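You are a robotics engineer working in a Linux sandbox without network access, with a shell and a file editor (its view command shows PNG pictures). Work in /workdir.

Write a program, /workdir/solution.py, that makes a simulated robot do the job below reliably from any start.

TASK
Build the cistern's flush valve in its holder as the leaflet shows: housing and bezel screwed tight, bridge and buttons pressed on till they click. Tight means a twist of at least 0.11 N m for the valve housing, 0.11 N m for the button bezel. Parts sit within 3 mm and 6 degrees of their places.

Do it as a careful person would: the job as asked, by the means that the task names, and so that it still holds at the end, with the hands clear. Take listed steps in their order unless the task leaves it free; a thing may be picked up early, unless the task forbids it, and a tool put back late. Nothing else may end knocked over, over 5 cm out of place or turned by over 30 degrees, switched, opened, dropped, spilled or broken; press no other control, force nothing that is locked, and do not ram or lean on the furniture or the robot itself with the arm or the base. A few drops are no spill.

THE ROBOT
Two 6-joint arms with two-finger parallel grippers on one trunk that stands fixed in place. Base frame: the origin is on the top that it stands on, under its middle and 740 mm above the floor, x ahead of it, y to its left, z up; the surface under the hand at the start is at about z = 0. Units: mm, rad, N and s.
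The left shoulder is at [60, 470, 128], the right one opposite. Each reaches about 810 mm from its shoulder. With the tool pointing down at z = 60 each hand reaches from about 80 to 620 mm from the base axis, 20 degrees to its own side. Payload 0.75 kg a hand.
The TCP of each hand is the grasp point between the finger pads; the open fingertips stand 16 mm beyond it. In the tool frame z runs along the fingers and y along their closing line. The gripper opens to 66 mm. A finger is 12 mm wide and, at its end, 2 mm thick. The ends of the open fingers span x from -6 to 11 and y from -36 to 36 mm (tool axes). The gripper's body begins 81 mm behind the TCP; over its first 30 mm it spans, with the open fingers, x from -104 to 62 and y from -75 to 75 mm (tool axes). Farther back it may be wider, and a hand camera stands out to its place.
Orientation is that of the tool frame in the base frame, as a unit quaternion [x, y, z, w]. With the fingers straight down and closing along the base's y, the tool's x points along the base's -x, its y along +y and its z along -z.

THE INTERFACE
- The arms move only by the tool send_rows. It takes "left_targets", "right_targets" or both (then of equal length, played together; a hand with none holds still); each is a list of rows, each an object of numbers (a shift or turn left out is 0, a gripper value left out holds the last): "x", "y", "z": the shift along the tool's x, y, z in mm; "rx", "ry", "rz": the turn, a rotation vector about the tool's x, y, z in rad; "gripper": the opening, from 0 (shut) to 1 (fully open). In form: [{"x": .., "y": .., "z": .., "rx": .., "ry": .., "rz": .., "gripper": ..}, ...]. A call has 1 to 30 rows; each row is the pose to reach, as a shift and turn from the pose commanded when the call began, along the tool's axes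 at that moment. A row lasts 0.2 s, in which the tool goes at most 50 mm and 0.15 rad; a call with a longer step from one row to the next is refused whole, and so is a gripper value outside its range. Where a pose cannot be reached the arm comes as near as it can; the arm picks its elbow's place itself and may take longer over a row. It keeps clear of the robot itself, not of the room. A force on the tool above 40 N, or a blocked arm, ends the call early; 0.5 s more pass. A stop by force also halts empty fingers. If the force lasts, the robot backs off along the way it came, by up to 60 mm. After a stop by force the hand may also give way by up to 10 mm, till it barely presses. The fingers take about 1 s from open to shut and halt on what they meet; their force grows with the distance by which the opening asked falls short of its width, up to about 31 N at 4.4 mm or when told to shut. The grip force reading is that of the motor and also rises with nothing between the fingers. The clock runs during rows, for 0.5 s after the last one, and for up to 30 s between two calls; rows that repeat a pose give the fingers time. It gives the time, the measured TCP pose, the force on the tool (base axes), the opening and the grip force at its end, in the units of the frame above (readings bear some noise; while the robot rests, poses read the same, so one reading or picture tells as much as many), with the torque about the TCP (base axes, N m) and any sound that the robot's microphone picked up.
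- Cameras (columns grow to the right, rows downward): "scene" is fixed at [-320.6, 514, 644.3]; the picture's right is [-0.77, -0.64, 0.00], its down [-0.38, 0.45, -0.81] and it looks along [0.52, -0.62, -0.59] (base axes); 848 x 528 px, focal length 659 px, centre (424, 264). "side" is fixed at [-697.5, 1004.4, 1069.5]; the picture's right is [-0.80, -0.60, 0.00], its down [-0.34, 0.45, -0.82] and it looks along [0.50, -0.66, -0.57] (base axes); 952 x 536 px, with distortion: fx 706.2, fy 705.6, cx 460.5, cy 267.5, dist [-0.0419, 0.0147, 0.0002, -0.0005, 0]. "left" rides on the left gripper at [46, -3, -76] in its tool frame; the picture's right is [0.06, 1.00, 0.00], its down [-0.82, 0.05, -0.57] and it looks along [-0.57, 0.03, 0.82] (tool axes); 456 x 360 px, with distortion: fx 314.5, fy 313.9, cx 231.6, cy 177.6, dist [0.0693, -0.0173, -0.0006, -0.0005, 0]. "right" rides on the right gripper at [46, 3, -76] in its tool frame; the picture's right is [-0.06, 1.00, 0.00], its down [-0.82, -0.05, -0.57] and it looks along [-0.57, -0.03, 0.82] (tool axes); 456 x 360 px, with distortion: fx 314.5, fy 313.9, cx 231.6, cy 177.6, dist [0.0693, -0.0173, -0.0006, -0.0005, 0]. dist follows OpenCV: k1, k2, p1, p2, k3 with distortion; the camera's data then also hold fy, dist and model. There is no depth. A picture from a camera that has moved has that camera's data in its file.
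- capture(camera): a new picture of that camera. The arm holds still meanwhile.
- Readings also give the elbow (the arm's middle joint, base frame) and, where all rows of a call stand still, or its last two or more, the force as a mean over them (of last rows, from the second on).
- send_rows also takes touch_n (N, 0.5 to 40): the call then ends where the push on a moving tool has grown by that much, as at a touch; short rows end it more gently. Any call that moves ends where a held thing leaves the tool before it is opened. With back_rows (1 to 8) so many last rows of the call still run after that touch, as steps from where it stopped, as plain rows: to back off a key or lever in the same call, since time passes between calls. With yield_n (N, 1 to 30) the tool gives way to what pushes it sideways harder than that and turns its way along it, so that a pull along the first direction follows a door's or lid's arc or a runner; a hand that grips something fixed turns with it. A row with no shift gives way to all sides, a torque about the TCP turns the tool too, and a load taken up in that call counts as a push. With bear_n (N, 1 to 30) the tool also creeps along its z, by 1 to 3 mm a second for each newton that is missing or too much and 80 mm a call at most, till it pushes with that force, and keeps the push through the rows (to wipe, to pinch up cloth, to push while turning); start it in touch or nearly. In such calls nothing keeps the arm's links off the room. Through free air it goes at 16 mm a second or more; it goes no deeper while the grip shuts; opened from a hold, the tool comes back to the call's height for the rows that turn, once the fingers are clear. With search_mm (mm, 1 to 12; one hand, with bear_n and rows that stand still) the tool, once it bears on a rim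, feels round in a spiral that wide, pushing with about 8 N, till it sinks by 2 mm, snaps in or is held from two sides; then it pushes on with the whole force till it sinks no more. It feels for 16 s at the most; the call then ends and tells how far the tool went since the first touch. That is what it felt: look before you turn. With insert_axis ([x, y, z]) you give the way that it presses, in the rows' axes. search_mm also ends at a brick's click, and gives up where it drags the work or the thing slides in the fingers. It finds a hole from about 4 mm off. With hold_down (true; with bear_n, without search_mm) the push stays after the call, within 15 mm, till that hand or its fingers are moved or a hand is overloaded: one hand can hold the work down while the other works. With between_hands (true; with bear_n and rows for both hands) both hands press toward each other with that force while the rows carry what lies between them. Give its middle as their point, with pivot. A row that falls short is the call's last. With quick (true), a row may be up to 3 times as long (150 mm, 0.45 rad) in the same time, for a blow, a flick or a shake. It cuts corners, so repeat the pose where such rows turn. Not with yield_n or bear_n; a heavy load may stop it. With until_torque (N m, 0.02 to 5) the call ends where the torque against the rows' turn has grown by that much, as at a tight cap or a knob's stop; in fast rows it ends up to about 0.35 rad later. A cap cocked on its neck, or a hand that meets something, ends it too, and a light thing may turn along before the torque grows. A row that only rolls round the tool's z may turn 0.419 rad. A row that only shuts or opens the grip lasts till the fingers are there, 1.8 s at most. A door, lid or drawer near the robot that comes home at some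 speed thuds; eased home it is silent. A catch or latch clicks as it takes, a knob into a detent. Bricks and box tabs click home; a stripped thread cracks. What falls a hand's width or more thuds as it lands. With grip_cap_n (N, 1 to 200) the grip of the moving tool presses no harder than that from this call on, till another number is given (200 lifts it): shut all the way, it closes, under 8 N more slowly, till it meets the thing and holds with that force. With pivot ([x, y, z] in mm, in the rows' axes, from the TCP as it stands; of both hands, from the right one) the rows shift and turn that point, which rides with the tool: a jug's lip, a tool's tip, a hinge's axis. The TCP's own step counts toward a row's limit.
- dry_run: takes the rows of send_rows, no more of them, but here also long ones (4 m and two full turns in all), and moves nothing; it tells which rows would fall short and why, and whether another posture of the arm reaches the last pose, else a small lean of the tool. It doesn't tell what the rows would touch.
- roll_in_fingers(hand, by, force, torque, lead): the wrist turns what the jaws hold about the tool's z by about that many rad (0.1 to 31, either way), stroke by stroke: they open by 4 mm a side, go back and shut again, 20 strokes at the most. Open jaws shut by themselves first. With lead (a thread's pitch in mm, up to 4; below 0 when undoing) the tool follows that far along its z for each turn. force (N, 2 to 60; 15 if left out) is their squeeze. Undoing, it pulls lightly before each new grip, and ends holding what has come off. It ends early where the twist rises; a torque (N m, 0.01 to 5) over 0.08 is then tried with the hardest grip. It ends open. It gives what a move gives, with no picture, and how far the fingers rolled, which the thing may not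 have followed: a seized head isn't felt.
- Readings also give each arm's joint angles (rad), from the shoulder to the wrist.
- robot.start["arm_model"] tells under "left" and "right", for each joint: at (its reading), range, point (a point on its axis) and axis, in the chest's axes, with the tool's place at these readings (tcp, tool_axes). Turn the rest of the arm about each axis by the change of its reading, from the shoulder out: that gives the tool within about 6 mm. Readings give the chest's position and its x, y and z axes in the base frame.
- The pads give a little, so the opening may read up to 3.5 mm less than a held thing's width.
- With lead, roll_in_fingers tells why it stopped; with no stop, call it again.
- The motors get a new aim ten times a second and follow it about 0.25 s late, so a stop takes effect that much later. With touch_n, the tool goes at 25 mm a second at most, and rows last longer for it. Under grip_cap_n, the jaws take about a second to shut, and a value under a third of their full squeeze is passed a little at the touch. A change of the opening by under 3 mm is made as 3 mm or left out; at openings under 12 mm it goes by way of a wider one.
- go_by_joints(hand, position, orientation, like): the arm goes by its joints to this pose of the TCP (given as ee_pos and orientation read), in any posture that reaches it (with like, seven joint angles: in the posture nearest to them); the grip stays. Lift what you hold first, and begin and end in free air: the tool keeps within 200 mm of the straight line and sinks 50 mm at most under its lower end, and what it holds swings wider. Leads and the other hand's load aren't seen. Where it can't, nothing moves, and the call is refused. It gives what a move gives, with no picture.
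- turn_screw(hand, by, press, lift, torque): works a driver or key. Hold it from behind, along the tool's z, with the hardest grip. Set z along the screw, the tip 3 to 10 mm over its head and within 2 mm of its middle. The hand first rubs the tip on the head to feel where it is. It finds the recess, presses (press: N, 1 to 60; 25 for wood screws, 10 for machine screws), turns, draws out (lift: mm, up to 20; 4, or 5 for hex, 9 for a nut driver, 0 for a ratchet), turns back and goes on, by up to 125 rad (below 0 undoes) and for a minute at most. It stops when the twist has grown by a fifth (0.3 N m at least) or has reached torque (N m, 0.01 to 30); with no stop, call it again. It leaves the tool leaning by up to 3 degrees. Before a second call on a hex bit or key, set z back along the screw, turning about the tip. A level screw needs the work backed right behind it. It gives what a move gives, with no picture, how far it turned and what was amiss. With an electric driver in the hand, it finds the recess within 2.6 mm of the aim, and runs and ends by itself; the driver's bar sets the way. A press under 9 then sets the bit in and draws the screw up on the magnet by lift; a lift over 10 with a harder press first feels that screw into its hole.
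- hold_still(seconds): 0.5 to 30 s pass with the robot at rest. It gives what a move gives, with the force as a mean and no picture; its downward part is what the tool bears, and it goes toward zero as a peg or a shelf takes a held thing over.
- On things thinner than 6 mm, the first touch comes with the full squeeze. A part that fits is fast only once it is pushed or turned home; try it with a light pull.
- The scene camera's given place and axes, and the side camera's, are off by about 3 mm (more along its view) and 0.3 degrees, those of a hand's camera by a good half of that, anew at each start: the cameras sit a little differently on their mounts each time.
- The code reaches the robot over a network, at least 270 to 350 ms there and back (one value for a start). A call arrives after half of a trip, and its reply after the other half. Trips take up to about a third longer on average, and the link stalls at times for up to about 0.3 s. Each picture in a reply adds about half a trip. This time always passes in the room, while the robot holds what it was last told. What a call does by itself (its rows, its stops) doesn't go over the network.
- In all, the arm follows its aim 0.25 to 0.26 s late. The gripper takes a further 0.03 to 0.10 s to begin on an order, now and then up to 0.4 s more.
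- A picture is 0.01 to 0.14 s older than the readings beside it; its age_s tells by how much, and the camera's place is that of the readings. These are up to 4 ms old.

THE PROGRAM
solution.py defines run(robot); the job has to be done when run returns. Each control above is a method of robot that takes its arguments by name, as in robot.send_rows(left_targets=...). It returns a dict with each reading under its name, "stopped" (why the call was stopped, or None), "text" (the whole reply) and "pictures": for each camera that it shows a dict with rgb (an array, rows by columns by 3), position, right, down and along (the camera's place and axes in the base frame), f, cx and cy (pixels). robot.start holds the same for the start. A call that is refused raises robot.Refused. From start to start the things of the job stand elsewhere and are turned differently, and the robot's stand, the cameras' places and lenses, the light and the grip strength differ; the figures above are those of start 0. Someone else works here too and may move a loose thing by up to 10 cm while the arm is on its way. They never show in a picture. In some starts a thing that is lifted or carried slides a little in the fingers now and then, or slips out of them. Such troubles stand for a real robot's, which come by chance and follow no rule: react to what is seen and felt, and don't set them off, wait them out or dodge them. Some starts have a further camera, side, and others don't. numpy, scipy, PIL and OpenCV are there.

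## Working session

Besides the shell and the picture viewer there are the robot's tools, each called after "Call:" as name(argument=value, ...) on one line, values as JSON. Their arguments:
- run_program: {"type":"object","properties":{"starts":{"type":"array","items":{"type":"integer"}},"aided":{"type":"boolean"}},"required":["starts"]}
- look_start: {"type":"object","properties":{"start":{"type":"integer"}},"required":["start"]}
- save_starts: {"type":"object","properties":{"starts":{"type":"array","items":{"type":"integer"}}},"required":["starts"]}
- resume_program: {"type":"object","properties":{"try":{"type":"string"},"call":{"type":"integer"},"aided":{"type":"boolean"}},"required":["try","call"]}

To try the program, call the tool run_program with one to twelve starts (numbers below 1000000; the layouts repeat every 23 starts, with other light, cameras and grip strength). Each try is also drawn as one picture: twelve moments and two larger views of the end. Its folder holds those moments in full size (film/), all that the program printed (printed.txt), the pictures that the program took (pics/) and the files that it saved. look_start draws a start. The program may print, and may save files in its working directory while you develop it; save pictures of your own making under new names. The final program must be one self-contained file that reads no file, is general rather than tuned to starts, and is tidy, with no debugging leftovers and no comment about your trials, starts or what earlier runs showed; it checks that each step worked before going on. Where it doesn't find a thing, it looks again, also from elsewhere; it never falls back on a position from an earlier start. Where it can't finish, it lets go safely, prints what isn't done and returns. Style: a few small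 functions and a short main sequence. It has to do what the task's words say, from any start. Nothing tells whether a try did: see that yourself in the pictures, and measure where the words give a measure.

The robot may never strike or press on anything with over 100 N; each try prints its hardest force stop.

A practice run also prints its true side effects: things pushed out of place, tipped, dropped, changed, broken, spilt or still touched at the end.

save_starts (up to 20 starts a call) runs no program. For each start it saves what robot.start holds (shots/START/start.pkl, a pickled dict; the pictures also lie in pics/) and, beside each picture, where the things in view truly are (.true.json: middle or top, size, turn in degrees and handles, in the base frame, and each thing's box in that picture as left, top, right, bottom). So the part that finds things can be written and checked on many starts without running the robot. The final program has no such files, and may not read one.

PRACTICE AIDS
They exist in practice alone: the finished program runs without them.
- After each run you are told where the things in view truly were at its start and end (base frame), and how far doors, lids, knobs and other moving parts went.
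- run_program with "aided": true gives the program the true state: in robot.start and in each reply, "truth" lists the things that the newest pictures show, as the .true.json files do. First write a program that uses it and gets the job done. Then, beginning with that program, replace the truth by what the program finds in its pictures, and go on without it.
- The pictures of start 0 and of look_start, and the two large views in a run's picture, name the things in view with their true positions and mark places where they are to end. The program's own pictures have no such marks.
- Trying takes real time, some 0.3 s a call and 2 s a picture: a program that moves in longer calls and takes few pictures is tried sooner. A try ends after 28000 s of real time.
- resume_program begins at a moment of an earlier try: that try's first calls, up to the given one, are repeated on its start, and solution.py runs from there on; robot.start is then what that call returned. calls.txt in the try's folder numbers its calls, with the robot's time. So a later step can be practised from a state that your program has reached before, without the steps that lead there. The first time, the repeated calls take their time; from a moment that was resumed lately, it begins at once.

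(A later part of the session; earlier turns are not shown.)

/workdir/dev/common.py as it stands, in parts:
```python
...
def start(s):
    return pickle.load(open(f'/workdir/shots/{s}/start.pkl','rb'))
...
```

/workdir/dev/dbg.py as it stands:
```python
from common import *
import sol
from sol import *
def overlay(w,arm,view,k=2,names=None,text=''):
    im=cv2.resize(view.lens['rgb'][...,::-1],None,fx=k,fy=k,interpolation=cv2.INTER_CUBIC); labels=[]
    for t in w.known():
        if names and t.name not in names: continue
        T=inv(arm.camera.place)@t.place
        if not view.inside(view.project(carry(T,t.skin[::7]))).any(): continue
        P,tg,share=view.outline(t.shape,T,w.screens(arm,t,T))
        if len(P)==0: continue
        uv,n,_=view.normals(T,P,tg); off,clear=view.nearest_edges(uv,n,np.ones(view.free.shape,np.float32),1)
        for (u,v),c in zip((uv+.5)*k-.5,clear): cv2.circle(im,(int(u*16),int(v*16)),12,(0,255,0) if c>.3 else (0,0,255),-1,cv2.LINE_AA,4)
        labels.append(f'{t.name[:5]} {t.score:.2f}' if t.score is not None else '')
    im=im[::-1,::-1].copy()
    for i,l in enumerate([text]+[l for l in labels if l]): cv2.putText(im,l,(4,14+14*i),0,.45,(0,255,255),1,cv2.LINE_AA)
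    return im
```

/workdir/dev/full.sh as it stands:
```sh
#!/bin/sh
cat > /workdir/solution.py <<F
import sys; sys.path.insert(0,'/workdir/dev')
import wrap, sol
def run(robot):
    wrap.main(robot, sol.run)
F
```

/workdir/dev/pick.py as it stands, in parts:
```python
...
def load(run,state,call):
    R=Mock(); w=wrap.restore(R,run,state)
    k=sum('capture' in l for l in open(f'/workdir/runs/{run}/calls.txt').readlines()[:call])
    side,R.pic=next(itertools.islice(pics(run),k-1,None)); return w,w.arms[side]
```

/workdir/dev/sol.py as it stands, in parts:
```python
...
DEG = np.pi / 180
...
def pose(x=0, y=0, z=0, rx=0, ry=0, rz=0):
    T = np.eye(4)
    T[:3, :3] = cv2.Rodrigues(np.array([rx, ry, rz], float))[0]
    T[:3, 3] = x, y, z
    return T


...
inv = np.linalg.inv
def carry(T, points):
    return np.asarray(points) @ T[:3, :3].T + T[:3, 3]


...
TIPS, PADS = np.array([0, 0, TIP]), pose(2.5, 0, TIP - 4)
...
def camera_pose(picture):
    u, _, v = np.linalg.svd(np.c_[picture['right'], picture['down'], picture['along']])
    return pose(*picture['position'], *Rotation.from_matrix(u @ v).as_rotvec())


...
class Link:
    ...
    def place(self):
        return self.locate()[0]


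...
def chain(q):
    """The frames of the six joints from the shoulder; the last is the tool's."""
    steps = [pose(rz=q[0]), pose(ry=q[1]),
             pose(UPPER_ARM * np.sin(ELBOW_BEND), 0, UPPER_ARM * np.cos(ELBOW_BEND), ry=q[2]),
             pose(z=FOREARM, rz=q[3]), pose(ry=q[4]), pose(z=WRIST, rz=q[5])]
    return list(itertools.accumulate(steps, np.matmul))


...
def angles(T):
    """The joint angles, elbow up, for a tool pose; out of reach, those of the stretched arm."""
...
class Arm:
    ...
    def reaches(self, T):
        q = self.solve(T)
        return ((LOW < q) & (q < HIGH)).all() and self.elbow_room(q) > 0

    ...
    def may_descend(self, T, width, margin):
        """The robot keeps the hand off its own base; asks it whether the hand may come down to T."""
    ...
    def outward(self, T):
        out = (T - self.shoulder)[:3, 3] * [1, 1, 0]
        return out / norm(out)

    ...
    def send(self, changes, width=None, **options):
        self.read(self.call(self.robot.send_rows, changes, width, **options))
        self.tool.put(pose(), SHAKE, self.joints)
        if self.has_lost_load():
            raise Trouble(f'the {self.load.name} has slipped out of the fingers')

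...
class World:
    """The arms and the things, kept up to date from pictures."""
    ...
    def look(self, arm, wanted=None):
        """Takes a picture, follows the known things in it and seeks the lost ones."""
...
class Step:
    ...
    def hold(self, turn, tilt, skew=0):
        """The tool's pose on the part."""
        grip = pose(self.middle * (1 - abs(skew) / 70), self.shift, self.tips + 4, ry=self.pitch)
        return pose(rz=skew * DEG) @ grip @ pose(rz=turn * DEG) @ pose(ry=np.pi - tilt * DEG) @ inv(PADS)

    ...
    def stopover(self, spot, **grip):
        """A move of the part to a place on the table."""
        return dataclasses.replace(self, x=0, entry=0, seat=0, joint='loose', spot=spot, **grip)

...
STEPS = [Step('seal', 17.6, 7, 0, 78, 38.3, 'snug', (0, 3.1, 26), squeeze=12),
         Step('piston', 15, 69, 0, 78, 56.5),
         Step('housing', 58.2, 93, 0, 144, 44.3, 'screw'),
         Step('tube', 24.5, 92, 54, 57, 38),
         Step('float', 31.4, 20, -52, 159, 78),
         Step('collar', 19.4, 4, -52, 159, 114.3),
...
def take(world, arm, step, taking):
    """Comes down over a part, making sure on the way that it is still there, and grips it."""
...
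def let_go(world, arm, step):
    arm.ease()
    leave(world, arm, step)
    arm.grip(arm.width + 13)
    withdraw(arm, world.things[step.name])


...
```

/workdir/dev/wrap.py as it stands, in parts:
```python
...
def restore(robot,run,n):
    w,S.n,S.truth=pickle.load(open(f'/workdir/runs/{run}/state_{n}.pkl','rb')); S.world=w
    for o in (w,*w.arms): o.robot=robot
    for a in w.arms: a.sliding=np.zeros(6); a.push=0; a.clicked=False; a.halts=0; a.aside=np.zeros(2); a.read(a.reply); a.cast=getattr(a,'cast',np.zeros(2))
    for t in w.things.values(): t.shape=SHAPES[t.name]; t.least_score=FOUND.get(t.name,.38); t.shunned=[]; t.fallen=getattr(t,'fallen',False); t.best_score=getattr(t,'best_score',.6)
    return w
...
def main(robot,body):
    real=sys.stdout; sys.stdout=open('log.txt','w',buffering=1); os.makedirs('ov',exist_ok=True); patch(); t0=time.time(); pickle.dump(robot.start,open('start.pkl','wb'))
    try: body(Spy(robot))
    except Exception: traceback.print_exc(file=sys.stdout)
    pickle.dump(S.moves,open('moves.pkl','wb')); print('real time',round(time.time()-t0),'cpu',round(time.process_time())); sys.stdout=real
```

View /workdir/dev/m.png

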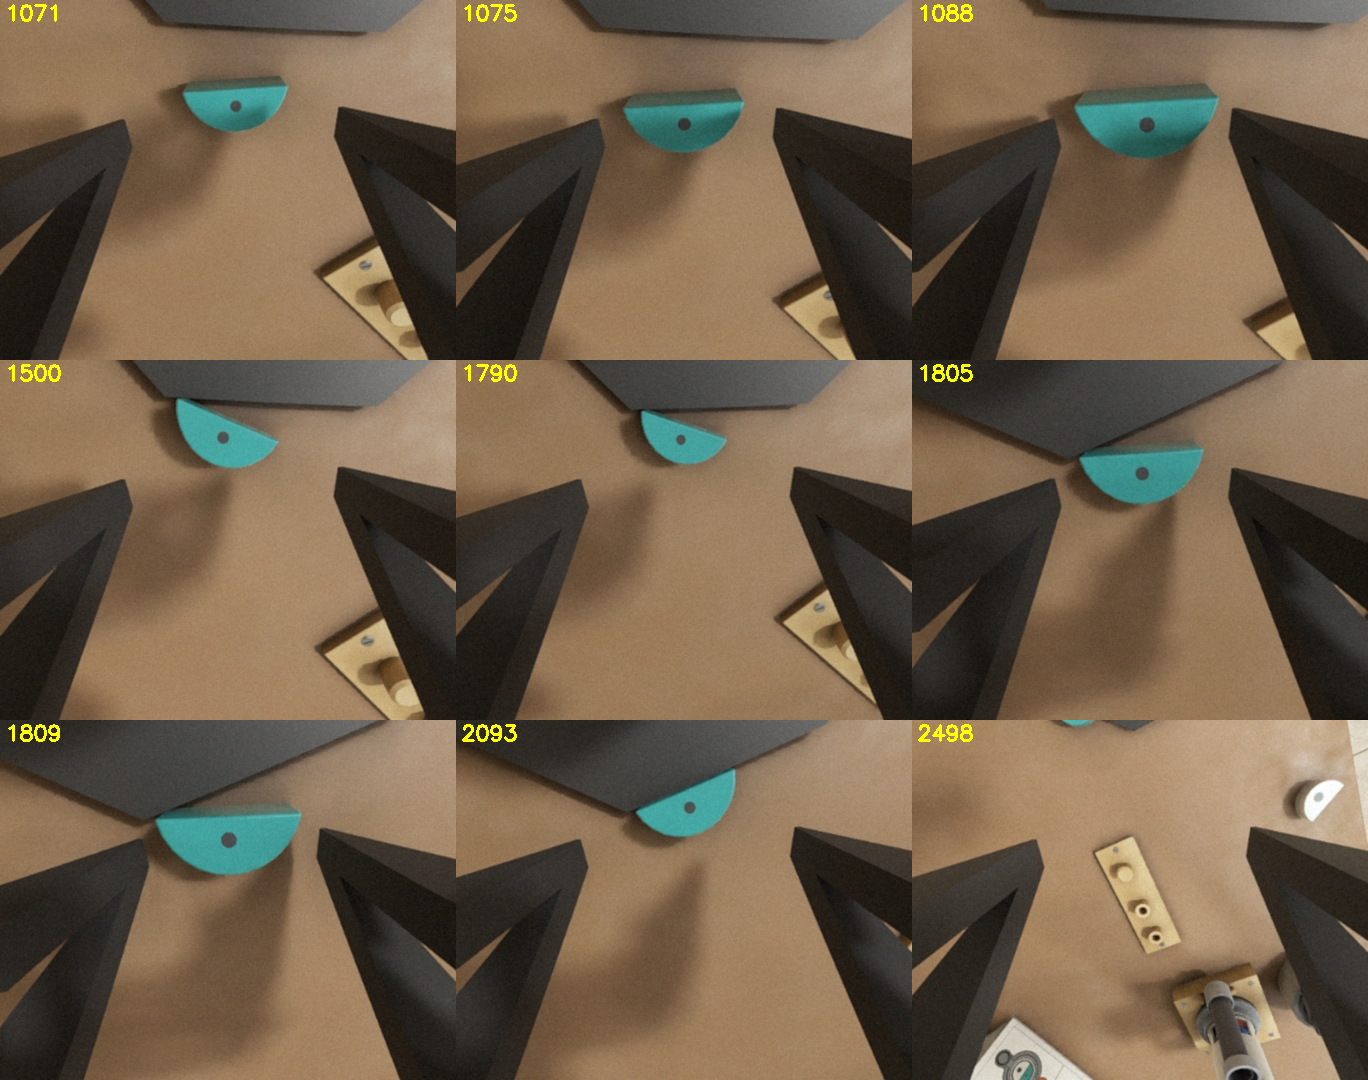

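```bash
cd /workdir && cat dev/part.sh dev/x1.sh dev/lg.sh; cat dev/src/e_world.py | sed -n 1,110p
```

```text
#!/bin/sh
# part.sh n : only the first n steps
cat > /workdir/solution.py <<F
import sys; sys.path.insert(0,'/workdir/dev')
import wrap, sol
from sol import *
del sol.STEPS[$1:]
$2
def run(robot):
    wrap.main(robot, sol.run)
F
cat > /workdir/solution.py <<F
import sys; sys.path.insert(0,'/workdir/dev')
import wrap, sol
from sol import *
def body(robot):
    w=wrap.restore(robot,'040_start209',620); step=dataclasses.replace(STEPS[10],squeeze=$1); t=w.things[step.name]
    move,arm,taking,t.hold=sol.plan(w,step)
    sol.take(w,arm,move,taking); w.look(arm)
    for z in (3,0,0,0,0,0,0):
        arm.line(pose(z=z)@arm.tool.place); arm.send([np.zeros(6)]*6); w.look(arm)
    for force in $2:
        arm.grip(0,force)
        for _ in range(4): arm.send([np.zeros(6)]*6); w.look(arm)
def run(robot):
    wrap.main(robot, body)
F
#!/bin/sh
# compact log: drops fine moves in free air and trace lines of helpers
grep -v -E '> (creep|steady|travel|watch|plan|find|take|grasp|survey)| mv [0-9]+ . [0-9]+ (tip| F)' /workdir/runs/$1*/log.txt | sed -E 's/ +/ /g; s/ M \[[^]]* ([-0-9.]+)\]/ M\1/; s/\{.grip_cap_n.: 200\}//; s/send_rows \{.*as far as the arm can.: .row [0-9, ]*\(row [0-9]*://' | cut -c1-190
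# ---------------------------------------------------------------- looking

FIXTURES = np.array([ring(50, 0, 45), ring(42, 45, 105)]
                    + [ring(26, z, z + 30, x=22 - .33 * z) for z in range(105, 560, 30)]
                    + [ring(*size, x=60, y=y) for y in (-470, 470) for size in ((105, 0, 12), (58, 12, 160))]
                    + [box(-130, 0, y - 55, y + 55, 0, 65) for y in (-470, 470)])
RACKED = 'tube', 'first rod', 'second rod'
RACK_SOCKET = np.array([ring(8, -8, 15, 5.5)])
FOUND = {'housing': .52, 'tube': .53, 'bezel': .45, 'large button': .56}
SURE, KEPT, MISSED = .5, .33, .26
DRIFT = np.diag(np.repeat([.01 * DEG, .04 * DEG], 3) ** 2)
Match = collections.namedtuple('Match', 'score T information plausible in_full_view')


class Thing(Link):
    """A part or the holder. It is 'lost', 'loose', 'held' or 'set', and fast once screwed or clicked on."""

    def __init__(self, belief, name):
        super().__init__(belief, pose(), np.zeros((6, 6)))
        self.name, self.shape, self.skin = name, SHAPES[name], skin(SHAPES[name])
        self.round = not self.shape[:, X].any()
        self.middle, self.size = self.skin.mean(0), norm(self.skin - self.skin.mean(0)).max()
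        self.state, self.score, self.best_score, self.sightings = 'lost', None, 0, 0
        self.searches, self.least_score, self.fast, self.fallen = 0, FOUND.get(name, .38), False, False
        self.hold, self.width, self.play, self.shunned = None, 0, None, []

    def spread(self, beside, height, lean, turn, place=None):
        """A covariance of its pose from millimetres and degrees; a round thing's turn counts only where it lies."""
        place = self.place if place is None else place
        if upright(place):
            return spread(beside, beside, height, lean, lean, .1 if self.round else turn)
        level = adjoint(pose(*self.middle, *-twist(place)[3:]))
        return level @ spread(beside, beside, height, lean + 2, lean + 2, turn) @ level.T

    def leeway(self):
        """A covariance of how far it may have moved unnoticed."""
        if self.state == 'held':
            return 16 * self.play
        return self.spread(3, 5, 2, 8) if self.parent else self.spread(3.5, .3, .2, 2)

    def doubtful(self):
        if self.round:
            return self.state == 'loose' and self.sightings < 2
        return self.state == 'loose' and (self.sightings < 3 or self.best_score < SURE)

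    def squashes(self):
        """The ways in which it may be deformed: the fingers can press the rubber seal oval."""
        if self.name != 'seal' or self.state != 'held':
            return [pose()]
        across = np.r_[self.T[1, :3], 0]
        return [pose() - share * np.outer(across, across) for share in np.arange(0, .22, .03)]

    def attitudes(self):
        """The ways in which it may stand on the table or in the rack, or lie after a fall."""
        turns = [pose(rz=turn * DEG) for turn in range(0, 360, 15)]
        ways = [pose(z=8 * (self.name in RACKED)) @ turn for turn in turns[:1 if self.round else None]]
        for side in [pose(ry=np.pi / 2), pose(ry=-np.pi / 2)][:1 if self.round else None] * self.fallen:
            ways += [pose(z=-carry(side, self.skin)[:, 2].min()) @ turn @ side for turn in turns]
        return ways


class World:
    """The arms and the things, kept up to date from pictures."""

    def __init__(self, robot):
        self.robot, self.belief = robot, Belief()
        self.arms = [Arm(robot, self.belief, side) for side in ('left', 'right')]
        self.things = {name: Thing(self.belief, name) for name in SHAPES}
        self.probe = Link(self.belief, pose(), SHAKE)
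        self.fixed = skin(FIXTURES, 12)

    def other(self, arm):
        return self.arms[arm is self.arms[0]]

    def known(self):
        return [thing for thing in self.things.values() if thing.state != 'lost']

    def picture(self, arm):
        picture = self.robot.capture(camera=arm.side)['pictures'][arm.side]
        arm.joints.read = angles(inv(arm.shoulder) @ camera_pose(picture) @ inv(arm.mount))
        arm.joints.loosen(DRIFT)
        return View(picture, arm.cast)

    def gauge_camera(self, arm):
        """Finds the camera's colour cast from the table, and its place on the hand from the open fingers."""
        view, share = self.picture(arm), np.linspace(.1, .9, 15)[:, None]
        arm.cast += np.median(view.image[:90, :, 1:], axis=(0, 1)) - TABLE_COLOUR
        sides = [pair for side in (-1, 1) for pair in itertools.pairwise(finger_corners(arm.width, side))]
        points = np.vstack([a + share * (b - a) for a, b in sides])
        tangents = np.repeat([b - a for a, b in sides], len(share), axis=0)
        T, doubt, _ = self.belief.between(arm.camera, arm.tool)
        dark = np.uint8(view.image[..., 0] < np.median(view.image[:90, :, 0]) - .4)
        likely = blur(cv2.morphologyEx(dark, cv2.MORPH_GRADIENT, np.ones((5, 5))), 1)
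        start = view.slide(T, points, tangents, likely, 25)[1]
        score, fitted, information = view.fit(lambda _: (points, tangents, 1), start, T, doubt, likely, 8)
        if score > KEPT:
            self.belief.update(arm.camera, arm.tool, fitted, information)

    def look(self, arm, wanted=None):
        """Takes a picture, follows the known things in it and seeks the lost ones."""
        view = self.picture(arm)
        view.mask_fingers(inv(arm.camera.T), arm.width)
        for thing in sorted(self.known(), key=lambda thing: -min(thing.sightings, 2)):
            self.follow(view, arm, thing, thing is wanted and norm((arm.tool.place - thing.place)[:2, 3]) < 60)
        for thing in self.things.values():
            if (thing.state == 'lost' or thing.doubtful()) and thing.name != 'holder':
                self.seek(view, arm, thing)
        holder, outlet = self.things['holder'], self.things['outlet']
        if holder.state == 'lost' and outlet.state != 'lost':
            holder.put(outlet.T, spread(1, 1, .3, .3, .3, 1.5) + self.belief.doubt[outlet.states, outlet.states] * 4)
```

```bash
cd /workdir && cp -r dev/src dev/src_050 && sh dev/full.sh && cat solution.py
```

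```text
import sys; sys.path.insert(0,'/workdir/dev')
import wrap, sol
def run(robot):
    wrap.main(robot, sol.run)
```

Call:
run_program(starts=[276,299,322], aided=true)

```text
start 276: the program ran to its end; ended at 1323 s after 942 calls; force stops 0; side effects: none; picture: runs/052_start276/film.png
truly, at the start (base frame, mm): rubber seal middle [89.0, 183.0, 9.0], turned -86.0 degrees; valve piston middle [-16.0, 140.0, 44.0], turned -103.0 degrees; overflow tube middle [170.0, -242.0, 63.0], turned -90.0 degrees; float middle [198.0, 109.0, 18.0], turned -89.0 degrees; stop collar middle [167.0, 282.0, 7.0], turned -62.0 degrees; push rod middle [170.0, -152.0, 30.0], turned -90.0 degrees; push rod middle [170.0, -192.0, 30.0], turned -90.0 degrees; valve housing middle [76.0, 263.0, 55.0], turned -92.0 degrees; valve bridge middle [71.0, -193.0, 17.0], turned -82.0 degrees; button bezel middle [244.0, -350.0, 22.0], turned -86.0 degrees; large flush button middle [-42.0, -236.0, 11.0], turned -56.0 degrees; small flush button middle [163.0, -386.0, 11.0], turned -129.0 degrees; leaflet middle [451.0, 127.0, 133.0], turned -74.0 degrees; valve outlet middle [130.0, -5.0, 81.0], turned -90.0 degrees
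truly, at the end (base frame, mm): rubber seal middle [131.0, 0.0, 47.0], turned -36.0 degrees; valve piston middle [131.0, -1.0, 100.0], turned -60.0 degrees; overflow tube middle [129.0, -54.0, 93.0], turned -62.0 degrees; float middle [133.0, 52.0, 96.0], turned -107.0 degrees; stop collar middle [133.0, 51.0, 121.0], turned -95.0 degrees; push rod middle [131.0, 10.0, 174.0], turned -96.0 degrees; valve housing middle [131.0, 0.0, 93.0], turned -88.0 degrees; valve bridge middle [131.0, -5.0, 157.0], turned -92.0 degrees; button bezel middle [131.0, 0.0, 184.0], turned -21.0 degrees; large flush button middle [131.0, -10.0, 207.0], turned -93.0 degrees; small flush button middle [132.0, 12.0, 207.0], turned -95.0 degrees; leaflet middle [451.0, 127.0, 133.0], turned -74.0 degrees; valve outlet middle [131.0, -6.0, 81.0], turned -92.0 degrees

start 299: the program ran to its end; ended at 1376 s after 1091 calls; force stops 0; side effects: none; picture: runs/052_start299/film.png
truly, at the start (base frame, mm): rubber seal middle [89.0, 183.0, 9.0], turned -86.0 degrees; valve piston middle [-16.0, 140.0, 44.0], turned -103.0 degrees; overflow tube middle [170.0, -242.0, 63.0], turned -90.0 degrees; float middle [198.0, 109.0, 18.0], turned -89.0 degrees; stop collar middle [167.0, 282.0, 7.0], turned -62.0 degrees; push rod middle [170.0, -152.0, 30.0], turned -90.0 degrees; push rod middle [170.0, -192.0, 30.0], turned -90.0 degrees; valve housing middle [76.0, 263.0, 55.0], turned -92.0 degrees; valve bridge middle [71.0, -193.0, 17.0], turned -82.0 degrees; button bezel middle [244.0, -350.0, 22.0], turned -86.0 degrees; large flush button middle [-43.0, -236.0, 11.0], turned -56.0 degrees; small flush button middle [162.0, -386.0, 11.0], turned -129.0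 degrees; leaflet middle [452.0, 127.0, 133.0], turned -74.0 degrees; valve outlet middle [130.0, -6.0, 81.0], turned -90.0 degrees
truly, at the end (base frame, mm): rubber seal middle [131.0, 0.0, 47.0], turned -34.0 degrees; valve piston middle [131.0, -1.0, 100.0], turned -62.0 degrees; overflow tube middle [128.0, -54.0, 93.0], turned -63.0 degrees; float middle [135.0, 51.0, 96.0], turned -117.0 degrees; stop collar middle [135.0, 51.0, 121.0], turned -81.0 degrees; push rod middle [132.0, 9.0, 174.0], turned -82.0 degrees; push rod middle [130.0, -11.0, 174.0], turned -60.0 degrees; valve housing middle [131.0, -1.0, 93.0], turned -113.0 degrees; valve bridge middle [131.0, -5.0, 157.0], turned -93.0 degrees; button bezel middle [131.0, -1.0, 184.0], turned -29.0 degrees; large flush button middle [131.0, -10.0, 207.0], turned -94.0 degrees; small flush button middle [132.0, 12.0, 207.0], turned -95.0 degrees; leaflet middle [452.0, 127.0, 133.0], turned -74.0 degrees; valve outlet middle [131.0, -6.0, 81.0], turned -93.0 degrees

start 322: the program ran to its end; ended at 1343 s after 1046 calls; force stops 0; side effects: none; picture: runs/052_start322/film.png
truly, at the start (base frame, mm): rubber seal middle [89.0, 183.0, 9.0], turned -86.0 degrees; valve piston middle [-16.0, 140.0, 44.0], turned -103.0 degrees; overflow tube middle [170.0, -242.0, 63.0], turned -90.0 degrees; float middle [198.0, 109.0, 18.0], turned -89.0 degrees; stop collar middle [167.0, 282.0, 7.0], turned -62.0 degrees; push rod middle [170.0, -152.0, 30.0], turned -90.0 degrees; push rod middle [170.0, -192.0, 30.0], turned -90.0 degrees; valve housing middle [76.0, 263.0, 55.0], turned -92.0 degrees; valve bridge middle [71.0, -193.0, 17.0], turned -82.0 degrees; button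 bezel middle [244.0, -350.0, 22.0], turned -86.0 degrees; large flush button middle [-42.0, -236.0, 11.0], turned -56.0 degrees; small flush button middle [163.0, -386.0, 11.0], turned -129.0 degrees; leaflet middle [451.0, 127.0, 133.0], turned -74.0 degrees; valve outlet middle [130.0, -5.0, 81.0], turned -90.0 degrees
truly, at the end (base frame, mm): rubber seal middle [130.0, -1.0, 47.0], turned -31.0 degrees; valve piston middle [130.0, -1.0, 100.0], turned -61.0 degrees; overflow tube middle [128.0, -55.0, 93.0], turned -51.0 degrees; float middle [132.0, 52.0, 96.0], turned -108.0 degrees; stop collar middle [133.0, 51.0, 121.0], turned -97.0 degrees; push rod middle [131.0, 9.0, 174.0], turned -81.0 degrees; push rod middle [130.0, -11.0, 174.0], turned -59.0 degrees; valve housing middle [130.0, -1.0, 93.0], turned -94.0 degrees; valve bridge middle [130.0, -6.0, 157.0], turned -92.0 degrees; button bezel middle [130.0, -1.0, 184.0], turned -24.0 degrees; large flush button middle [130.0, -10.0, 207.0], turned -93.0 degrees; small flush button middle [130.0, 11.0, 207.0], turned -92.0 degrees; leaflet middle [451.0, 127.0, 133.0], turned -74.0 degrees; valve outlet middle [130.0, -6.0, 81.0], turned -93.0 degrees
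```

```bash
cd /workdir && cp dev/final_050.py solution.py; for s in 276 299 322; do echo == $s; ls runs/052_start$s/*.pkl | sed 's/.*\///' | tr '\n' ' '; echo; awk '/> fit small/{p=1} /> bring small|> drag/{if(p)exit} p' runs/052_start$s/log.txt | awk '/chosen/{p=1} p' | sed -E 's/ +/ /g; s/\{.grip_cap_n.: 200\}//; s/send_rows \{.*as far as the arm can.: .row [0-9, ]*\(row [0-9]*://' | cut -c1-170; done
```

```text
== 276
moves.pkl start.pkl state_105.pkl state_153.pkl state_230.pkl state_265.pkl state_307.pkl state_348.pkl state_36.pkl state_380.pkl state_394.pkl state_427.pkl state_457.pkl state_494.pkl state_599.pkl state_76.pkl state_875.pkl state_889.pkl state_926.pkl 
 chosen [ 70. -280. 0. 0. -0. -93.2] ['right', (24, 180), (24, 180)] 40.8 -10 0 0
 > take small button #805 t=1119
 > watch #805 t=1119
 > travel #805 t=1119
 mv 806 l 5 tip[-414.1 -397.1 152.5] F [-1 4 -0] M-0.05 w 65.9 
 > travel #806 t=1122
 mv 807 r 24 tip[-7.3 -2.6 49.9] F [1 1 0] M0.01 w 65.9 
 look 808 r small button loose 0.82 [392.0 48.7 0.0 0.1 0.0 -35.1] true[383 53] z[0 22] tilt 0 yaw -36 
 mv 809 r 3 tip[-7.0 -3.3 49.9] F [1 1 -0] M0.03 w 54.9 
 > creep #809 t=1130
 mv 810 r 4 tip[-8.9 0.1 37.8] F [0 1 -1] M0.02 w 54.9 
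 mv 811 r 3 tip[-8.8 0.8 30.7] F [0 1 -0] M0.00 w 54.9 
 look 812 r small button loose 0.73 [392.1 48.7 0.0 0.0 0.1 -35.1] true[383 53] z[0 22] tilt 0 yaw -36 
 > steady #812 t=1133
 > creep #812 t=1133
 mv 813 r 3 tip[-9.3 -0.4 20.5] F [1 1 -0] M0.03 w 54.9 
 mv 814 r 3 tip[-8.6 -0.1 14.5] F [0 2 -1] M-0.05 w 54.9 
 look 815 r small button loose 0.76 [392.1 48.7 0.1 -0.0 0.1 -35.1] true[383 53] z[0 22] tilt 0 yaw -36 
 > grasp small button #815 t=1136
 mv 816 r 3 tip[-8.5 0.5 14.3] F [1 4 9] M0.00 w 39.8 
== 299
moves.pkl start.pkl state_1024.pkl state_1038.pkl state_105.pkl state_1076.pkl state_127.pkl state_177.pkl state_251.pkl state_285.pkl state_294.pkl state_334.pkl state_36.pkl state_378.pkl state_411.pkl state_426.pkl state_456.pkl state_485.pkl state_524.pkl state_635.pkl state_76.pkl 
 chosen [ 70. -240. 0. 0. -0. -93.8] ['right', (12, 180), (12, 180)] 40.8 -10 0 0
 > take small button #959 t=1182
 > watch #959 t=1182
 > travel #959 t=1182
 mv 960 l 5 tip[-415.0 -397.8 152.6] F [-0 6 1] M-0.02 w 65.6 
 > travel #960 t=1184
 mv 961 r 24 tip[-9.4 -3.3 47.7] F [-0 0 -0] M-0.01 w 66.0 
 look 962 r small button loose 0.61 [392.5 51.2 -0.5 0.1 0.1 -34.6] true[383 57] z[0 22] tilt 0 yaw -35 
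 mv 963 r 3 tip[-9.1 -3.5 47.7] F [0 1 0] M-0.01 w 55.2 
 > creep #963 t=1192
 mv 964 r 4 tip[-9.5 -0.7 37.5] F [-0 1 1] M-0.04 w 55.2 
 mv 965 r 3 tip[-9.6 0.4 29.9] F [-1 1 -1] M-0.05 w 55.2 
 look 966 r small button loose 0.61 [392.5 51.2 -0.5 0.1 0.1 -34.6] true[383 57] z[0 22] tilt 0 yaw -35 
 > steady #966 t=1196
 > creep #966 t=1196
 mv 967 r 3 tip[-9.2 0.5 18.8] F [-0 0 1] M-0.05 w 55.2 
 mv 968 r 3 tip[-7.8 -1.0 13.4] F [-0 -0 -2] M0.03 w 55.2 
 look 969 r small button loose 0.61 [392.5 51.2 -0.5 0.1 0.1 -34.7] true[383 57] z[0 22] tilt 0 yaw -35 
 > grasp small button #969 t=1199
 mv 970 r 3 tip[-8.3 -0.9 13.1] F [0 1 -1] M0.02 w 40.0 
== 322
moves.pkl start.pkl state_103.pkl state_1030.pkl state_126.pkl state_179.pkl state_261.pkl state_296.pkl state_345.pkl state_36.pkl state_390.pkl state_423.pkl state_437.pkl state_469.pkl state_502.pkl state_540.pkl state_643.pkl state_72.pkl state_977.pkl state_993.pkl 
 chosen [ 70. -240. 0. 0. -0. -152.4] ['right', (24, 180), (24, 180)] 40.8 -10 0 0
 > take small button #904 t=1148
 > watch #904 t=1148
 > travel #904 t=1148
 mv 905 l 5 tip[-417.2 -396.6 153.2] F [-1 6 1] M0.03 w 65.9 
 > travel #905 t=1150
 mv 906 r 24 tip[-9.5 -3.5 48.6] F [1 0 -2] M0.03 w 65.9 
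 look 907 r small button loose 0.81 [392.5 43.6 -1.1 0.2 0.1 -35.8] true[383 53] z[0 22] tilt 0 yaw -36 
 mv 908 r 3 tip[-9.0 -3.8 48.6] F [1 1 -2] M0.03 w 55.1 
 > creep #908 t=1158
 mv 909 r 4 tip[-9.1 -0.5 38.0] F [-0 1 -1] M0.00 w 55.1 
 mv 910 r 3 tip[-7.8 2.4 30.2] F [0 1 -1] M-0.03 w 55.1 
 look 911 r small button loose 0.74 [392.5 43.6 -1.1 0.2 0.1 -35.9] true[383 53] z[0 22] tilt 0 yaw -36 
 > steady #911 t=1161
 mv 912 r 3 tip[-8.3 0.6 29.5] F [1 0 -1] M0.05 w 55.1 
 > creep #912 t=1163
 mv 913 r 3 tip[-7.9 -0.5 18.1] F [0 1 -1] M-0.02 w 55.1 
 mv 914 r 3 tip[-8.4 -0.1 14.3] F [0 1 -1] M0.02 w 55.1 
 look 915 r small button loose 0.80 [392.5 43.6 -1.1 0.2 0.1 -35.9] true[383 53] z[0 22] tilt 0 yaw -36 
 > grasp small button #915 t=1166
 mv 916 r 3 tip[-8.4 -0.2 14.3] F [1 1 -1] M-0.02 w 39.7 
```

```bash
cd /workdir/dev && sed -n 1,40p src/b_view.py; cat ../runs/051_start276/pics/1088_right.json; cat > t30.py <<'E'
import json,sys
from sol import *
np.set_printoptions(precision=1,suppress=True)
import pickle
st=pickle.load(open('../runs/052_start276/start.pkl','rb'))
class R: start=st
w=World(R); arm=w.arms[1]
for n in (1071,1075,1088,1500,1790,1805,1809,2093):
    p=json.load(open(f'../runs/051_start276/pics/{n}_right.json'))
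    C=camera_pose(p); T=C@inv(arm.mount)
    print(n,carry(T,TIPS),angles(inv(arm.shoulder)@T)/DEG,'tilt',np.arccos(-T[2,2])/DEG,T[:2,2])
for s in (276,299,322):
    mv=pickle.load(open(f'../runs/052_start{s}/moves.pkl','rb'))
    for m in mv:
        if m[0]=={276:814,299:968,322:914}[s]:
            T=arm.shoulder@chain(m[5]); print(s,carry(T,TIPS),m[5]/DEG,'tilt',np.arccos(-T[2,2])/DEG,T[:2,2],m[6])
E
python3 t30.py
```

```text
# ---------------------------------------------------------------- pictures

SWELL = .35


def camera_pose(picture):
    u, _, v = np.linalg.svd(np.c_[picture['right'], picture['down'], picture['along']])
    return pose(*picture['position'], *Rotation.from_matrix(u @ v).as_rotvec())


def blur(image, sigma):
    return cv2.GaussianBlur(image.astype(np.float32), (0, 0), sigma)


def sample(image, pixels):
    pixels = pixels.astype(np.float32)
    return cv2.remap(image, pixels[..., 0], pixels[..., 1], cv2.INTER_LINEAR, borderMode=cv2.BORDER_REPLICATE)


class View:
    """A hand camera's picture as brightness and two colour differences, on a log scale."""

    def __init__(self, picture, cast=(0, 0)):
        self.lens = picture
        opponents = np.float32([[.33, .33, .33], [1, -1, 0], [.5, .5, -1]])
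        self.image = blur(np.log(np.asarray(picture['rgb']) + 20.), .6) @ opponents.T - np.float32([0, *cast])
        self.free = np.ones(self.image.shape[:2], np.uint8)
        self.chroma, self.hue = cv2.cartToPolar(*cv2.split(blur(self.image, 1))[1:], angleInDegrees=True)
        dx, dy = cv2.Sobel(self.image, -1, 1, 0) / 8, cv2.Sobel(self.image, -1, 0, 1) / 8
        slopes = np.array([norm(dx * np.cos(a) + dy * np.sin(a)) for a in np.arange(8) * np.pi / 8])
        slopes = np.maximum(slopes - 1.5 * np.roll(slopes, 4, axis=0), 0)
        self.edge_maps = np.array([blur(s / (s + .03), 1.3) for s in slopes])

    def project(self, points):
        c = self.lens
        x, y = (points[:, :2] / np.maximum(points[:, 2:], 1)).T
        k1, k2, p1, p2, _ = c.get('dist', [0] * 5)
        r = np.minimum(x * x + y * y, 1.5)
        scale = 1 + k1 * r + k2 * r * r + 2 * p1 * y + 2 * p2 * x
        return np.c_[c['cx'] + c['f'] * (x * scale + p2 * r), c['cy'] + c.get('fy', c['f']) * (y * scale + p1 * r)] - .5
{"position": [151.7, -408.9, 112.1], "right": [-0.7823, 0.6214, -0.0429], "down": [0.5472, 0.7187, 0.429], "along": [0.2974, 0.3122, -0.9023], "f": 314.5, "cx": 231.6, "cy": 177.6, "fy": 313.9, "dist": [0.0693, -0.0173, -0.0006, -0.0005, 0], "model": "radial", "age_s": 0.021}1071 [ 171.6 -392.8   50.4] [ 41.  -27.9 149.7  -4.3  66.9 -11.2] tilt 9.505410955959269 [-0.1 -0.2]
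1075 [ 168.9 -391.4   31.2] [ 42.5 -25.  152.2  -4.7  61.7  -9.5] tilt 9.666018074759299 [-0.1 -0.2]
1088 [ 173.4 -388.6   14. ] [ 41.9 -20.1 152.9  -4.8  56.5  -9.9] tilt 9.995862047049304 [-0.1 -0.2]
1500 [ 169.5 -393.8   51. ] [ 42.7 -24.9 148.1  -5.1  69.4  -9. ] tilt 13.397387349740496 [-0.1 -0.2]
1790 [ 167.7 -397.8   77.9] [ 40.7 -29.2 145.1  -4.3  76.7  -7.3] tilt 13.221026485552278 [-0.1 -0.2]
1805 [ 165.5 -405.3   29.4] [ 33.9 -23.5 152.   -1.5  63.9   5.9] tilt 12.42724269768695 [-0.2 -0.1]
1809 [ 166.7 -403.9   13.2] [ 34.1 -19.9 153.4  -1.6  58.8   4.6] tilt 12.386386953873927 [-0.2 -0.1]
2093 [ 164.7 -407.4   51.1] [ 34.1 -27.8 149.9  -1.9  70.1   5.8] tilt 12.24817828588758 [-0.2 -0.1]Traceback (most recent call last):
  File "/workdir/dev/t30.py", line 16, in <module>
    T=arm.shoulder@chain(m[5]); print(s,carry(T,TIPS),m[5]/DEG,'tilt',np.arccos(-T[2,2])/DEG,T[:2,2],m[6])
                                        ~~~~~^^^^^^^^
  File "/workdir/dev/sol.py", line 38, in carry
    return np.asarray(points) @ T[:3, :3].T + T[:3, 3]
           ~~~~~~~~~~~~~~~~~~~~~~~~~~~~~~~~~^~~~~~~~~~
ValueError: operands could not be broadcast together with shapes (4,3) (3,4) 
```

```bash
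cd /workdir/dev && sed -i 's/chain(m\[5\])/chain(m[5])[-1]/' t30.py && python3 t30.py | tail -3; grep -h "robot's body" ../runs/04[6-9]*/log.txt | cut -c1-330 | head -8; echo; grep -c "robot's body" ../runs/04[1-9]*/log.txt | grep -v ':0' | sed 's/.*runs\///; s/\/log.txt//' | tr '\n' ' '; grep -l "have missed" ../runs/0[34]*/log.txt ../runs/0[345]*/printed.txt
```

```text
276 [ 170.1 -392.7   15.9] [ 44.5  -7.  144.9  -6.4  67.2  -6.5] tilt 25.71321433802415 [-0.2 -0.4] [-0.1  0.7  0.8 -0.1 -0.2 -0.1]
299 [ 167.7 -392.6   14.7] [ 43.3 -17.7 151.6  -5.4  59.7  -8.5] tilt 14.280923075347205 [-0.1 -0.2] [ 0.1  0.7  0.2  0.  -0.2  0. ]
322 [ 170.  -392.5   15.9] [ 44.9  -7.1 145.   -6.6  67.2  -6.1] tilt 25.63772387242257 [-0.2 -0.4] [ 0.1  0.8  0.9 -0.  -0.2  0. ]
   ! 1117 send_rows {} stopped in row 8 (right hand): the arm was blocked (hand on the robot's body); the commanded pose is now the measured one
   TROUBLE in travel the right arm was stopped: stopped in row 8 (right hand): the arm was blocked (hand on the robot's body); the commanded pose is now the measured one
   TROUBLE in take the right arm was stopped: stopped in row 8 (right hand): the arm was blocked (hand on the robot's body); the commanded pose is now the measured one
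   TROUBLE in fit the right arm was stopped: stopped in row 8 (right hand): the arm was blocked (hand on the robot's body); the commanded pose is now the measured one
Fitting the small button: the right arm was stopped: stopped in row 8 (right hand): the arm was blocked (hand on the robot's body); the commanded pose is now the measured one.
   ! 1126 send_rows {'right hand out of reach, approached as far as the arm can': "row 4 (row 4: the arm would meet the robot's body; short by 3.0 mm and 0.087 rad)"} None
   ! 1129 send_rows {'right hand out of reach, approached as far as the arm can': "row 2 (row 2: the arm would meet the robot's body; short by 2.0 mm and 0.105 rad)"} None
   ! 1198 send_rows {'right hand out of reach, approached as far as the arm can': "row 2 (row 2: the arm would meet the robot's body; short by 4.0 mm and 0.0 rad)"} None

042_start209:8 043_start209:4 045_start219:1 049_start245:7 049_start251:1 ../runs/033_start102/log.txt
../runs/045_start216/log.txt
../runs/045_start217/log.txt
../runs/051_start276/printed.txt
```

```bash
cd /workdir && cat > solution.py <<'F'
import sys; sys.path.insert(0,'/workdir/dev')
import wrap, sol
from sol import *
def body(robot):
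    w=wrap.restore(robot,'052_start276',599); step=STEPS[10]; t=w.things[step.name]; arm=w.arms[1]; arm.answers={}
    for width in (54.8,47):
      for tips in (14,17.5,8):
        out=[]
        for tilt in range(0,50,8):
            mv=step.stopover(pose(),middle=-10,tips=tips)
            Ts=[t.place@mv.hold(180,s*tilt) for s in (1,-1)]
            T=min(Ts,key=lambda T:T[:3,2]@arm.outward(T))
            lo,hi=-8,16
            for _ in range(5):
                m=(lo+hi)/2
                if arm.may_descend(T,width,m): lo=m
                else: hi=m
            out.append((tilt,lo,int(arm.reaches(T))))
        print('RES',width,tips,out)
def run(robot):
    wrap.main(robot, body)
F
```

```text
(no output)
```

Call:
resume_program(try="052_start276", call=599, aided=true)

```text
start 276: the program ran to its end; ended at 1117 s after 212 calls; force stops 0; side effects: none; picture: runs/053_start276/film.png
truly, at the start (base frame, mm): rubber seal middle [89.0, 183.0, 9.0], turned -86.0 degrees; valve piston middle [-16.0, 140.0, 44.0], turned -103.0 degrees; overflow tube middle [170.0, -242.0, 63.0], turned -90.0 degrees; float middle [198.0, 109.0, 18.0], turned -89.0 degrees; stop collar middle [167.0, 282.0, 7.0], turned -62.0 degrees; push rod middle [170.0, -152.0, 30.0], turned -90.0 degrees; push rod middle [170.0, -192.0, 30.0], turned -90.0 degrees; valve housing middle [76.0, 263.0, 55.0], turned -92.0 degrees; valve bridge middle [71.0, -193.0, 17.0], turned -82.0 degrees; button bezel middle [244.0, -350.0, 22.0], turned -86.0 degrees; large flush button middle [-42.0, -236.0, 11.0], turned -56.0 degrees; small flush button middle [163.0, -386.0, 11.0], turned -129.0 degrees; leaflet middle [451.0, 127.0, 133.0], turned -74.0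 degrees; valve outlet middle [130.0, -5.0, 81.0], turned -90.0 degrees
truly, at the end (base frame, mm): rubber seal middle [130.0, -1.0, 47.0], turned -37.0 degrees; valve piston middle [131.0, -1.0, 100.0], turned -62.0 degrees; overflow tube middle [128.0, -55.0, 93.0], turned -63.0 degrees; float middle [134.0, 51.0, 96.0], turned -109.0 degrees; stop collar middle [134.0, 51.0, 121.0], turned -96.0 degrees; push rod middle [130.0, -11.0, 174.0], turned -81.0 degrees; push rod middle [131.0, 9.0, 174.0], turned -95.0 degrees; valve housing middle [131.0, -1.0, 93.0], turned -89.0 degrees; valve bridge middle [130.0, -6.0, 157.0], turned -93.0 degrees; button bezel middle [131.0, -1.0, 184.0], turned -22.0 degrees; large flush button middle [-42.0, -236.0, 11.0], turned -56.0 degrees; small flush button middle [163.0, -386.0, 11.0], turned -129.0 degrees; valve outlet middle [130.0, -6.0, 81.0], turned -93.0 degrees; leaflet middle [451.0, 127.0, 133.0], turned -74.0 degrees
```

```bash
cd /workdir && cp dev/final_050.py solution.py; grep -E 'RES|Error|Trace' runs/053_start276/log.txt; cd dev; python3 guard4.py
```

```text
RES 54.8 14 [(0, -8, 0), (8, 2.5, 1), (16, 4.0, 1), (24, 4.75, 1), (32, 4.75, 1), (40, 5.5, 1), (48, 7.0, 1)]
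RES 54.8 17.5 [(0, -6.5, 0), (8, 4.0, 1), (16, 4.0, 1), (24, 4.0, 1), (32, 4.75, 1), (40, 7.0, 1), (48, 7.75, 1)]
RES 54.8 8 [(0, -8, 0), (8, 0.25, 1), (16, 4.0, 1), (24, 4.75, 1), (32, 4.75, 1), (40, 5.5, 1), (48, 7.0, 1)]
RES 47 14 [(0, -8, 0), (8, 1.75, 1), (16, 5.5, 1), (24, 6.25, 1), (32, 7.0, 1), (40, 7.75, 1), (48, 8.5, 1)]
RES 47 17.5 [(0, -7.25, 0), (8, 3.25, 1), (16, 5.5, 1), (24, 6.25, 1), (32, 7.0, 1), (40, 7.75, 1), (48, 8.5, 1)]
RES 47 8 [(0, -8, 0), (8, 1.0, 1), (16, 4.75, 1), (24, 5.5, 1), (32, 6.25, 1), (40, 7.75, 1), (48, 8.5, 1)]
[ 307.6  302.6  296.2  284.4 -208.7   22.6   20.3    4.1   65.9    4.1  -84.5 -106.5] 787.4951047062843 [-7.4 -4.7 -1.1  1.4  6.1 14.1 30.4] [-12.   -4.2  -2.1  -0.4] [8.1 9.5]
[ 108.   102.8   90.    85.1    0.8   11.3   11.2   60.4    0.9 -202. ] 830.8553679578542 [-6.1 -4.1 -0.9  2.   7.6 28.  38.1] [-4.8 -1.4 -0.6  0.5] [-0.1  1.1]
```

```bash
cd /workdir && for f in runs/0[345]*/log.txt; do grep -A1 -E '> grasp (small|large) button' $f | grep ' mv ' | sed -E "s|^ *mv|$(dirname $f | sed 's/runs.//')|; s/\{.*//"; done | python3 -c "
import sys,re
R=[]
for l in sys.stdin:
    m=re.search(r'tip\[(\S+) (\S+) (\S+)\].* w (\S+)',l)
    if m: R.append((*map(float,m.groups()),l.split()[0]))
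print(len(R))
R.sort(key=lambda r:-abs(r[0]))
for r in R[:32]: print(r)
"
```

```text
190
(-19.1, -10.0, 13.1, 14.3, '040_start209')
(-18.2, -10.5, 14.4, 14.3, '043_start209')
(-16.9, -9.0, 13.9, 17.4, '042_start209')
(-16.3, -7.5, 13.7, 16.2, '049_start245')
(-14.7, -8.0, 12.9, 16.1, '047_start222')
(-12.7, 2.1, 13.2, 16.3, '048_start226')
(-12.5, -6.7, 14.3, 15.8, '034_start130')
(-12.4, 1.2, 14.0, 17.0, '031_start15')
(-12.3, 2.7, 13.9, 16.3, '031_start19')
(-12.2, -0.9, 13.5, 16.2, '049_start249')
(-11.9, -1.6, 13.9, 16.2, '034_start122')
(-11.6, 1.6, 13.8, 16.2, '031_start4')
(-11.6, -4.8, 13.3, 16.5, '033_start94')
(-11.5, 2.1, 14.0, 16.2, '049_start249')
(-11.4, -0.0, 12.7, 16.1, '031_start21')
(-11.1, -6.3, 14.2, 16.8, '049_start232')
(-11.0, 0.8, 12.8, 16.2, '048_start232')
(-10.9, -6.7, 13.5, 16.2, '048_start232')
(-9.5, -0.9, 14.4, 39.8, '040_start207')
(-9.2, 0.8, 13.9, 39.8, '033_start92')
(-9.1, 0.8, 15.6, 39.5, '045_start216')
(9.0, 0.6, 13.5, 40.1, '040_start213')
(-8.8, -1.0, 14.0, 40.0, '044_start213')
(-8.5, 0.5, 14.3, 39.8, '052_start276')
(-8.4, -0.2, 14.3, 39.7, '052_start322')
(-8.3, -0.9, 13.1, 40.0, '052_start299')
(7.8, 0.4, 13.9, 40.3, '040_start122')
(-7.7, -0.8, 13.8, 39.9, '033_start113')
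(-7.7, 1.0, 13.9, 39.6, '040_start209')
(-7.7, 0.2, 13.4, 40.0, '048_start237')
(7.6, 0.5, 12.7, 40.3, '040_start210')
(-7.5, 0.9, 13.8, 39.8, '039_start159')
```

```bash
cd /workdir && cat > dev/x2.sh <<'G'
cat > /workdir/solution.py <<F
import sys; sys.path.insert(0,'/workdir/dev')
import wrap, sol
from sol import *
def body(robot):
    w=wrap.restore(robot,'052_start276',599); step=STEPS[10]; t=w.things[step.name]; arm=w.arms[1]; arm.answers={}
    for middle in $2:
        mv=step.stopover(t.place,middle=middle,squeeze=$1)
        hold=min((mv.hold(180,s*$3) for s in (1,-1)),key=lambda h:(t.place@h)[:3,2]@arm.outward(t.place@h))
        t.hold=hold; sol.take(w,arm,mv,hold); arm.send([np.zeros(6)]*10); w.look(arm); sol.let_go(w,arm,mv); w.look(arm)
def run(robot):
    wrap.main(robot, body)
F
G
sh dev/x2.sh 200 "(-12,-13,-14,-15,-16,-17,-18)" 24
```

```text
(no output)
```

Call:
resume_program(try="052_start276", call=599, aided=true)

```text
start 276: the program ran to its end; ended at 1141 s after 77 calls; force stops 0; side effects: none; picture: runs/054_start276/film.png
truly, at the start (base frame, mm): rubber seal middle [89.0, 183.0, 9.0], turned -86.0 degrees; valve piston middle [-16.0, 140.0, 44.0], turned -103.0 degrees; overflow tube middle [170.0, -242.0, 63.0], turned -90.0 degrees; float middle [198.0, 109.0, 18.0], turned -89.0 degrees; stop collar middle [167.0, 282.0, 7.0], turned -62.0 degrees; push rod middle [170.0, -152.0, 30.0], turned -90.0 degrees; push rod middle [170.0, -192.0, 30.0], turned -90.0 degrees; valve housing middle [76.0, 263.0, 55.0], turned -92.0 degrees; valve bridge middle [71.0, -193.0, 17.0], turned -82.0 degrees; button bezel middle [244.0, -350.0, 22.0], turned -86.0 degrees; large flush button middle [-42.0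, -236.0, 11.0], turned -56.0 degrees; small flush button middle [163.0, -386.0, 11.0], turned -129.0 degrees; leaflet middle [451.0, 127.0, 133.0], turned -74.0 degrees; valve outlet middle [130.0, -5.0, 81.0], turned -90.0 degrees
truly, at the end (base frame, mm): rubber seal middle [130.0, -1.0, 47.0], turned -37.0 degrees; valve piston middle [131.0, -1.0, 100.0], turned -62.0 degrees; overflow tube middle [128.0, -55.0, 93.0], turned -63.0 degrees; float middle [134.0, 51.0, 96.0], turned -109.0 degrees; stop collar middle [134.0, 51.0, 121.0], turned -96.0 degrees; push rod middle [130.0, -11.0, 174.0], turned -81.0 degrees; valve housing middle [131.0, -1.0, 93.0], turned -89.0 degrees; valve bridge middle [130.0, -6.0, 157.0], turned -93.0 degrees; button bezel middle [131.0, -1.0, 184.0], turned -22.0 degrees; large flush button middle [-42.0, -236.0, 11.0], turned -56.0 degrees; small flush button middle [158.0, -402.0, 11.0], turned -154.0 degrees; valve outlet middle [130.0, -6.0, 81.0], turned -93.0 degrees; leaflet middle [451.0, 127.0, 133.0], turned -74.0 degrees
```

```bash
cd /workdir; grep -A3 -E '> grasp|Trace' runs/054_start276/log.txt | cut -c1-200; sh dev/x2.sh 5 "(-13,-14,-15,-16,-17,-18,-19,-20)" 24
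```

```text
 > grasp small button #609 t=1046
    mv 610 r 3 tip[-10.1 -0.4 13.5] F [1 3 4] M-0.07 w 39.2 {'grip_cap_n': 200}
    mv 611 r 10 part[391.8 48.4 0.1 -0.1 -0.0 -34.9] F [1 3 5] M-0.02 w 39.2 
 look 612 r small button held 0.91 [392.4 48.5 0.5 -1.5 0.7 -35.2] grip[-0.0 0.2 1.5 0.0 -1.3] true[383 52] z[0 22] tilt 0 yaw -36   
--
 > grasp small button #625 t=1068
    mv 626 r 3 tip[-11.0 -0.6 13.7] F [1 2 -0] M0.00 w 38.9 {'grip_cap_n': 200}
    mv 627 r 10 part[391.6 47.9 0.3 0.0 0.2 -35.2] F [1 2 0] M-0.03 w 38.9 
 look 628 r small button held 0.83 [391.8 47.8 1.0 -1.3 0.9 -35.5] grip[-0.4 0.2 1.5 0.2 -1.3] true[382 52] z[0 22] tilt 0 yaw -36   
--
 > grasp small button #641 t=1091
    mv 642 r 3 tip[-12.3 0.4 12.9] F [1 2 5] M-0.08 w 38.2 {'grip_cap_n': 200}
    mv 643 r 10 part[391.2 48.2 0.4 -0.0 0.1 -35.7] F [1 2 4] M-0.05 w 38.2 
 look 644 r small button held 0.82 [391.3 47.9 0.7 -0.5 0.4 -35.6] grip[-0.3 0.0 1.9 -0.1 -0.6] true[382 52] z[0 22] tilt 0 yaw -36   
--
 > grasp small button #657 t=1113
    mv 658 r 3 tip[-12.4 0.0 13.7] F [1 1 -0] M-0.00 w 38.2 {'grip_cap_n': 200}
    mv 659 r 10 part[391.1 48.2 0.4 -0.1 0.1 -35.7] F [1 2 2] M0.01 w 38.2 
 look 660 r small button held 0.86 [391.2 48.7 0.2 0.1 -0.0 -35.5] grip[-1.6 0.0 1.0 -0.1 0.4] true[382 52] z[0 22] tilt 0 yaw -36   
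--
 > grasp small button #675 t=1138
    mv 676 r 3 tip[-14.3 0.8 14.1] F [0 1 -1] M-0.10 w 0.0 {'grip_cap_n': 200}
   TROUBLE in grasp the fingers have missed the small button
   TROUBLE in take the fingers have missed the small button
Traceback (most recent call last):
  File "/workdir/dev/wrap.py", line 95, in main
    try: body(Spy(robot))
         ~~~~^^^^^^^^^^^^
```

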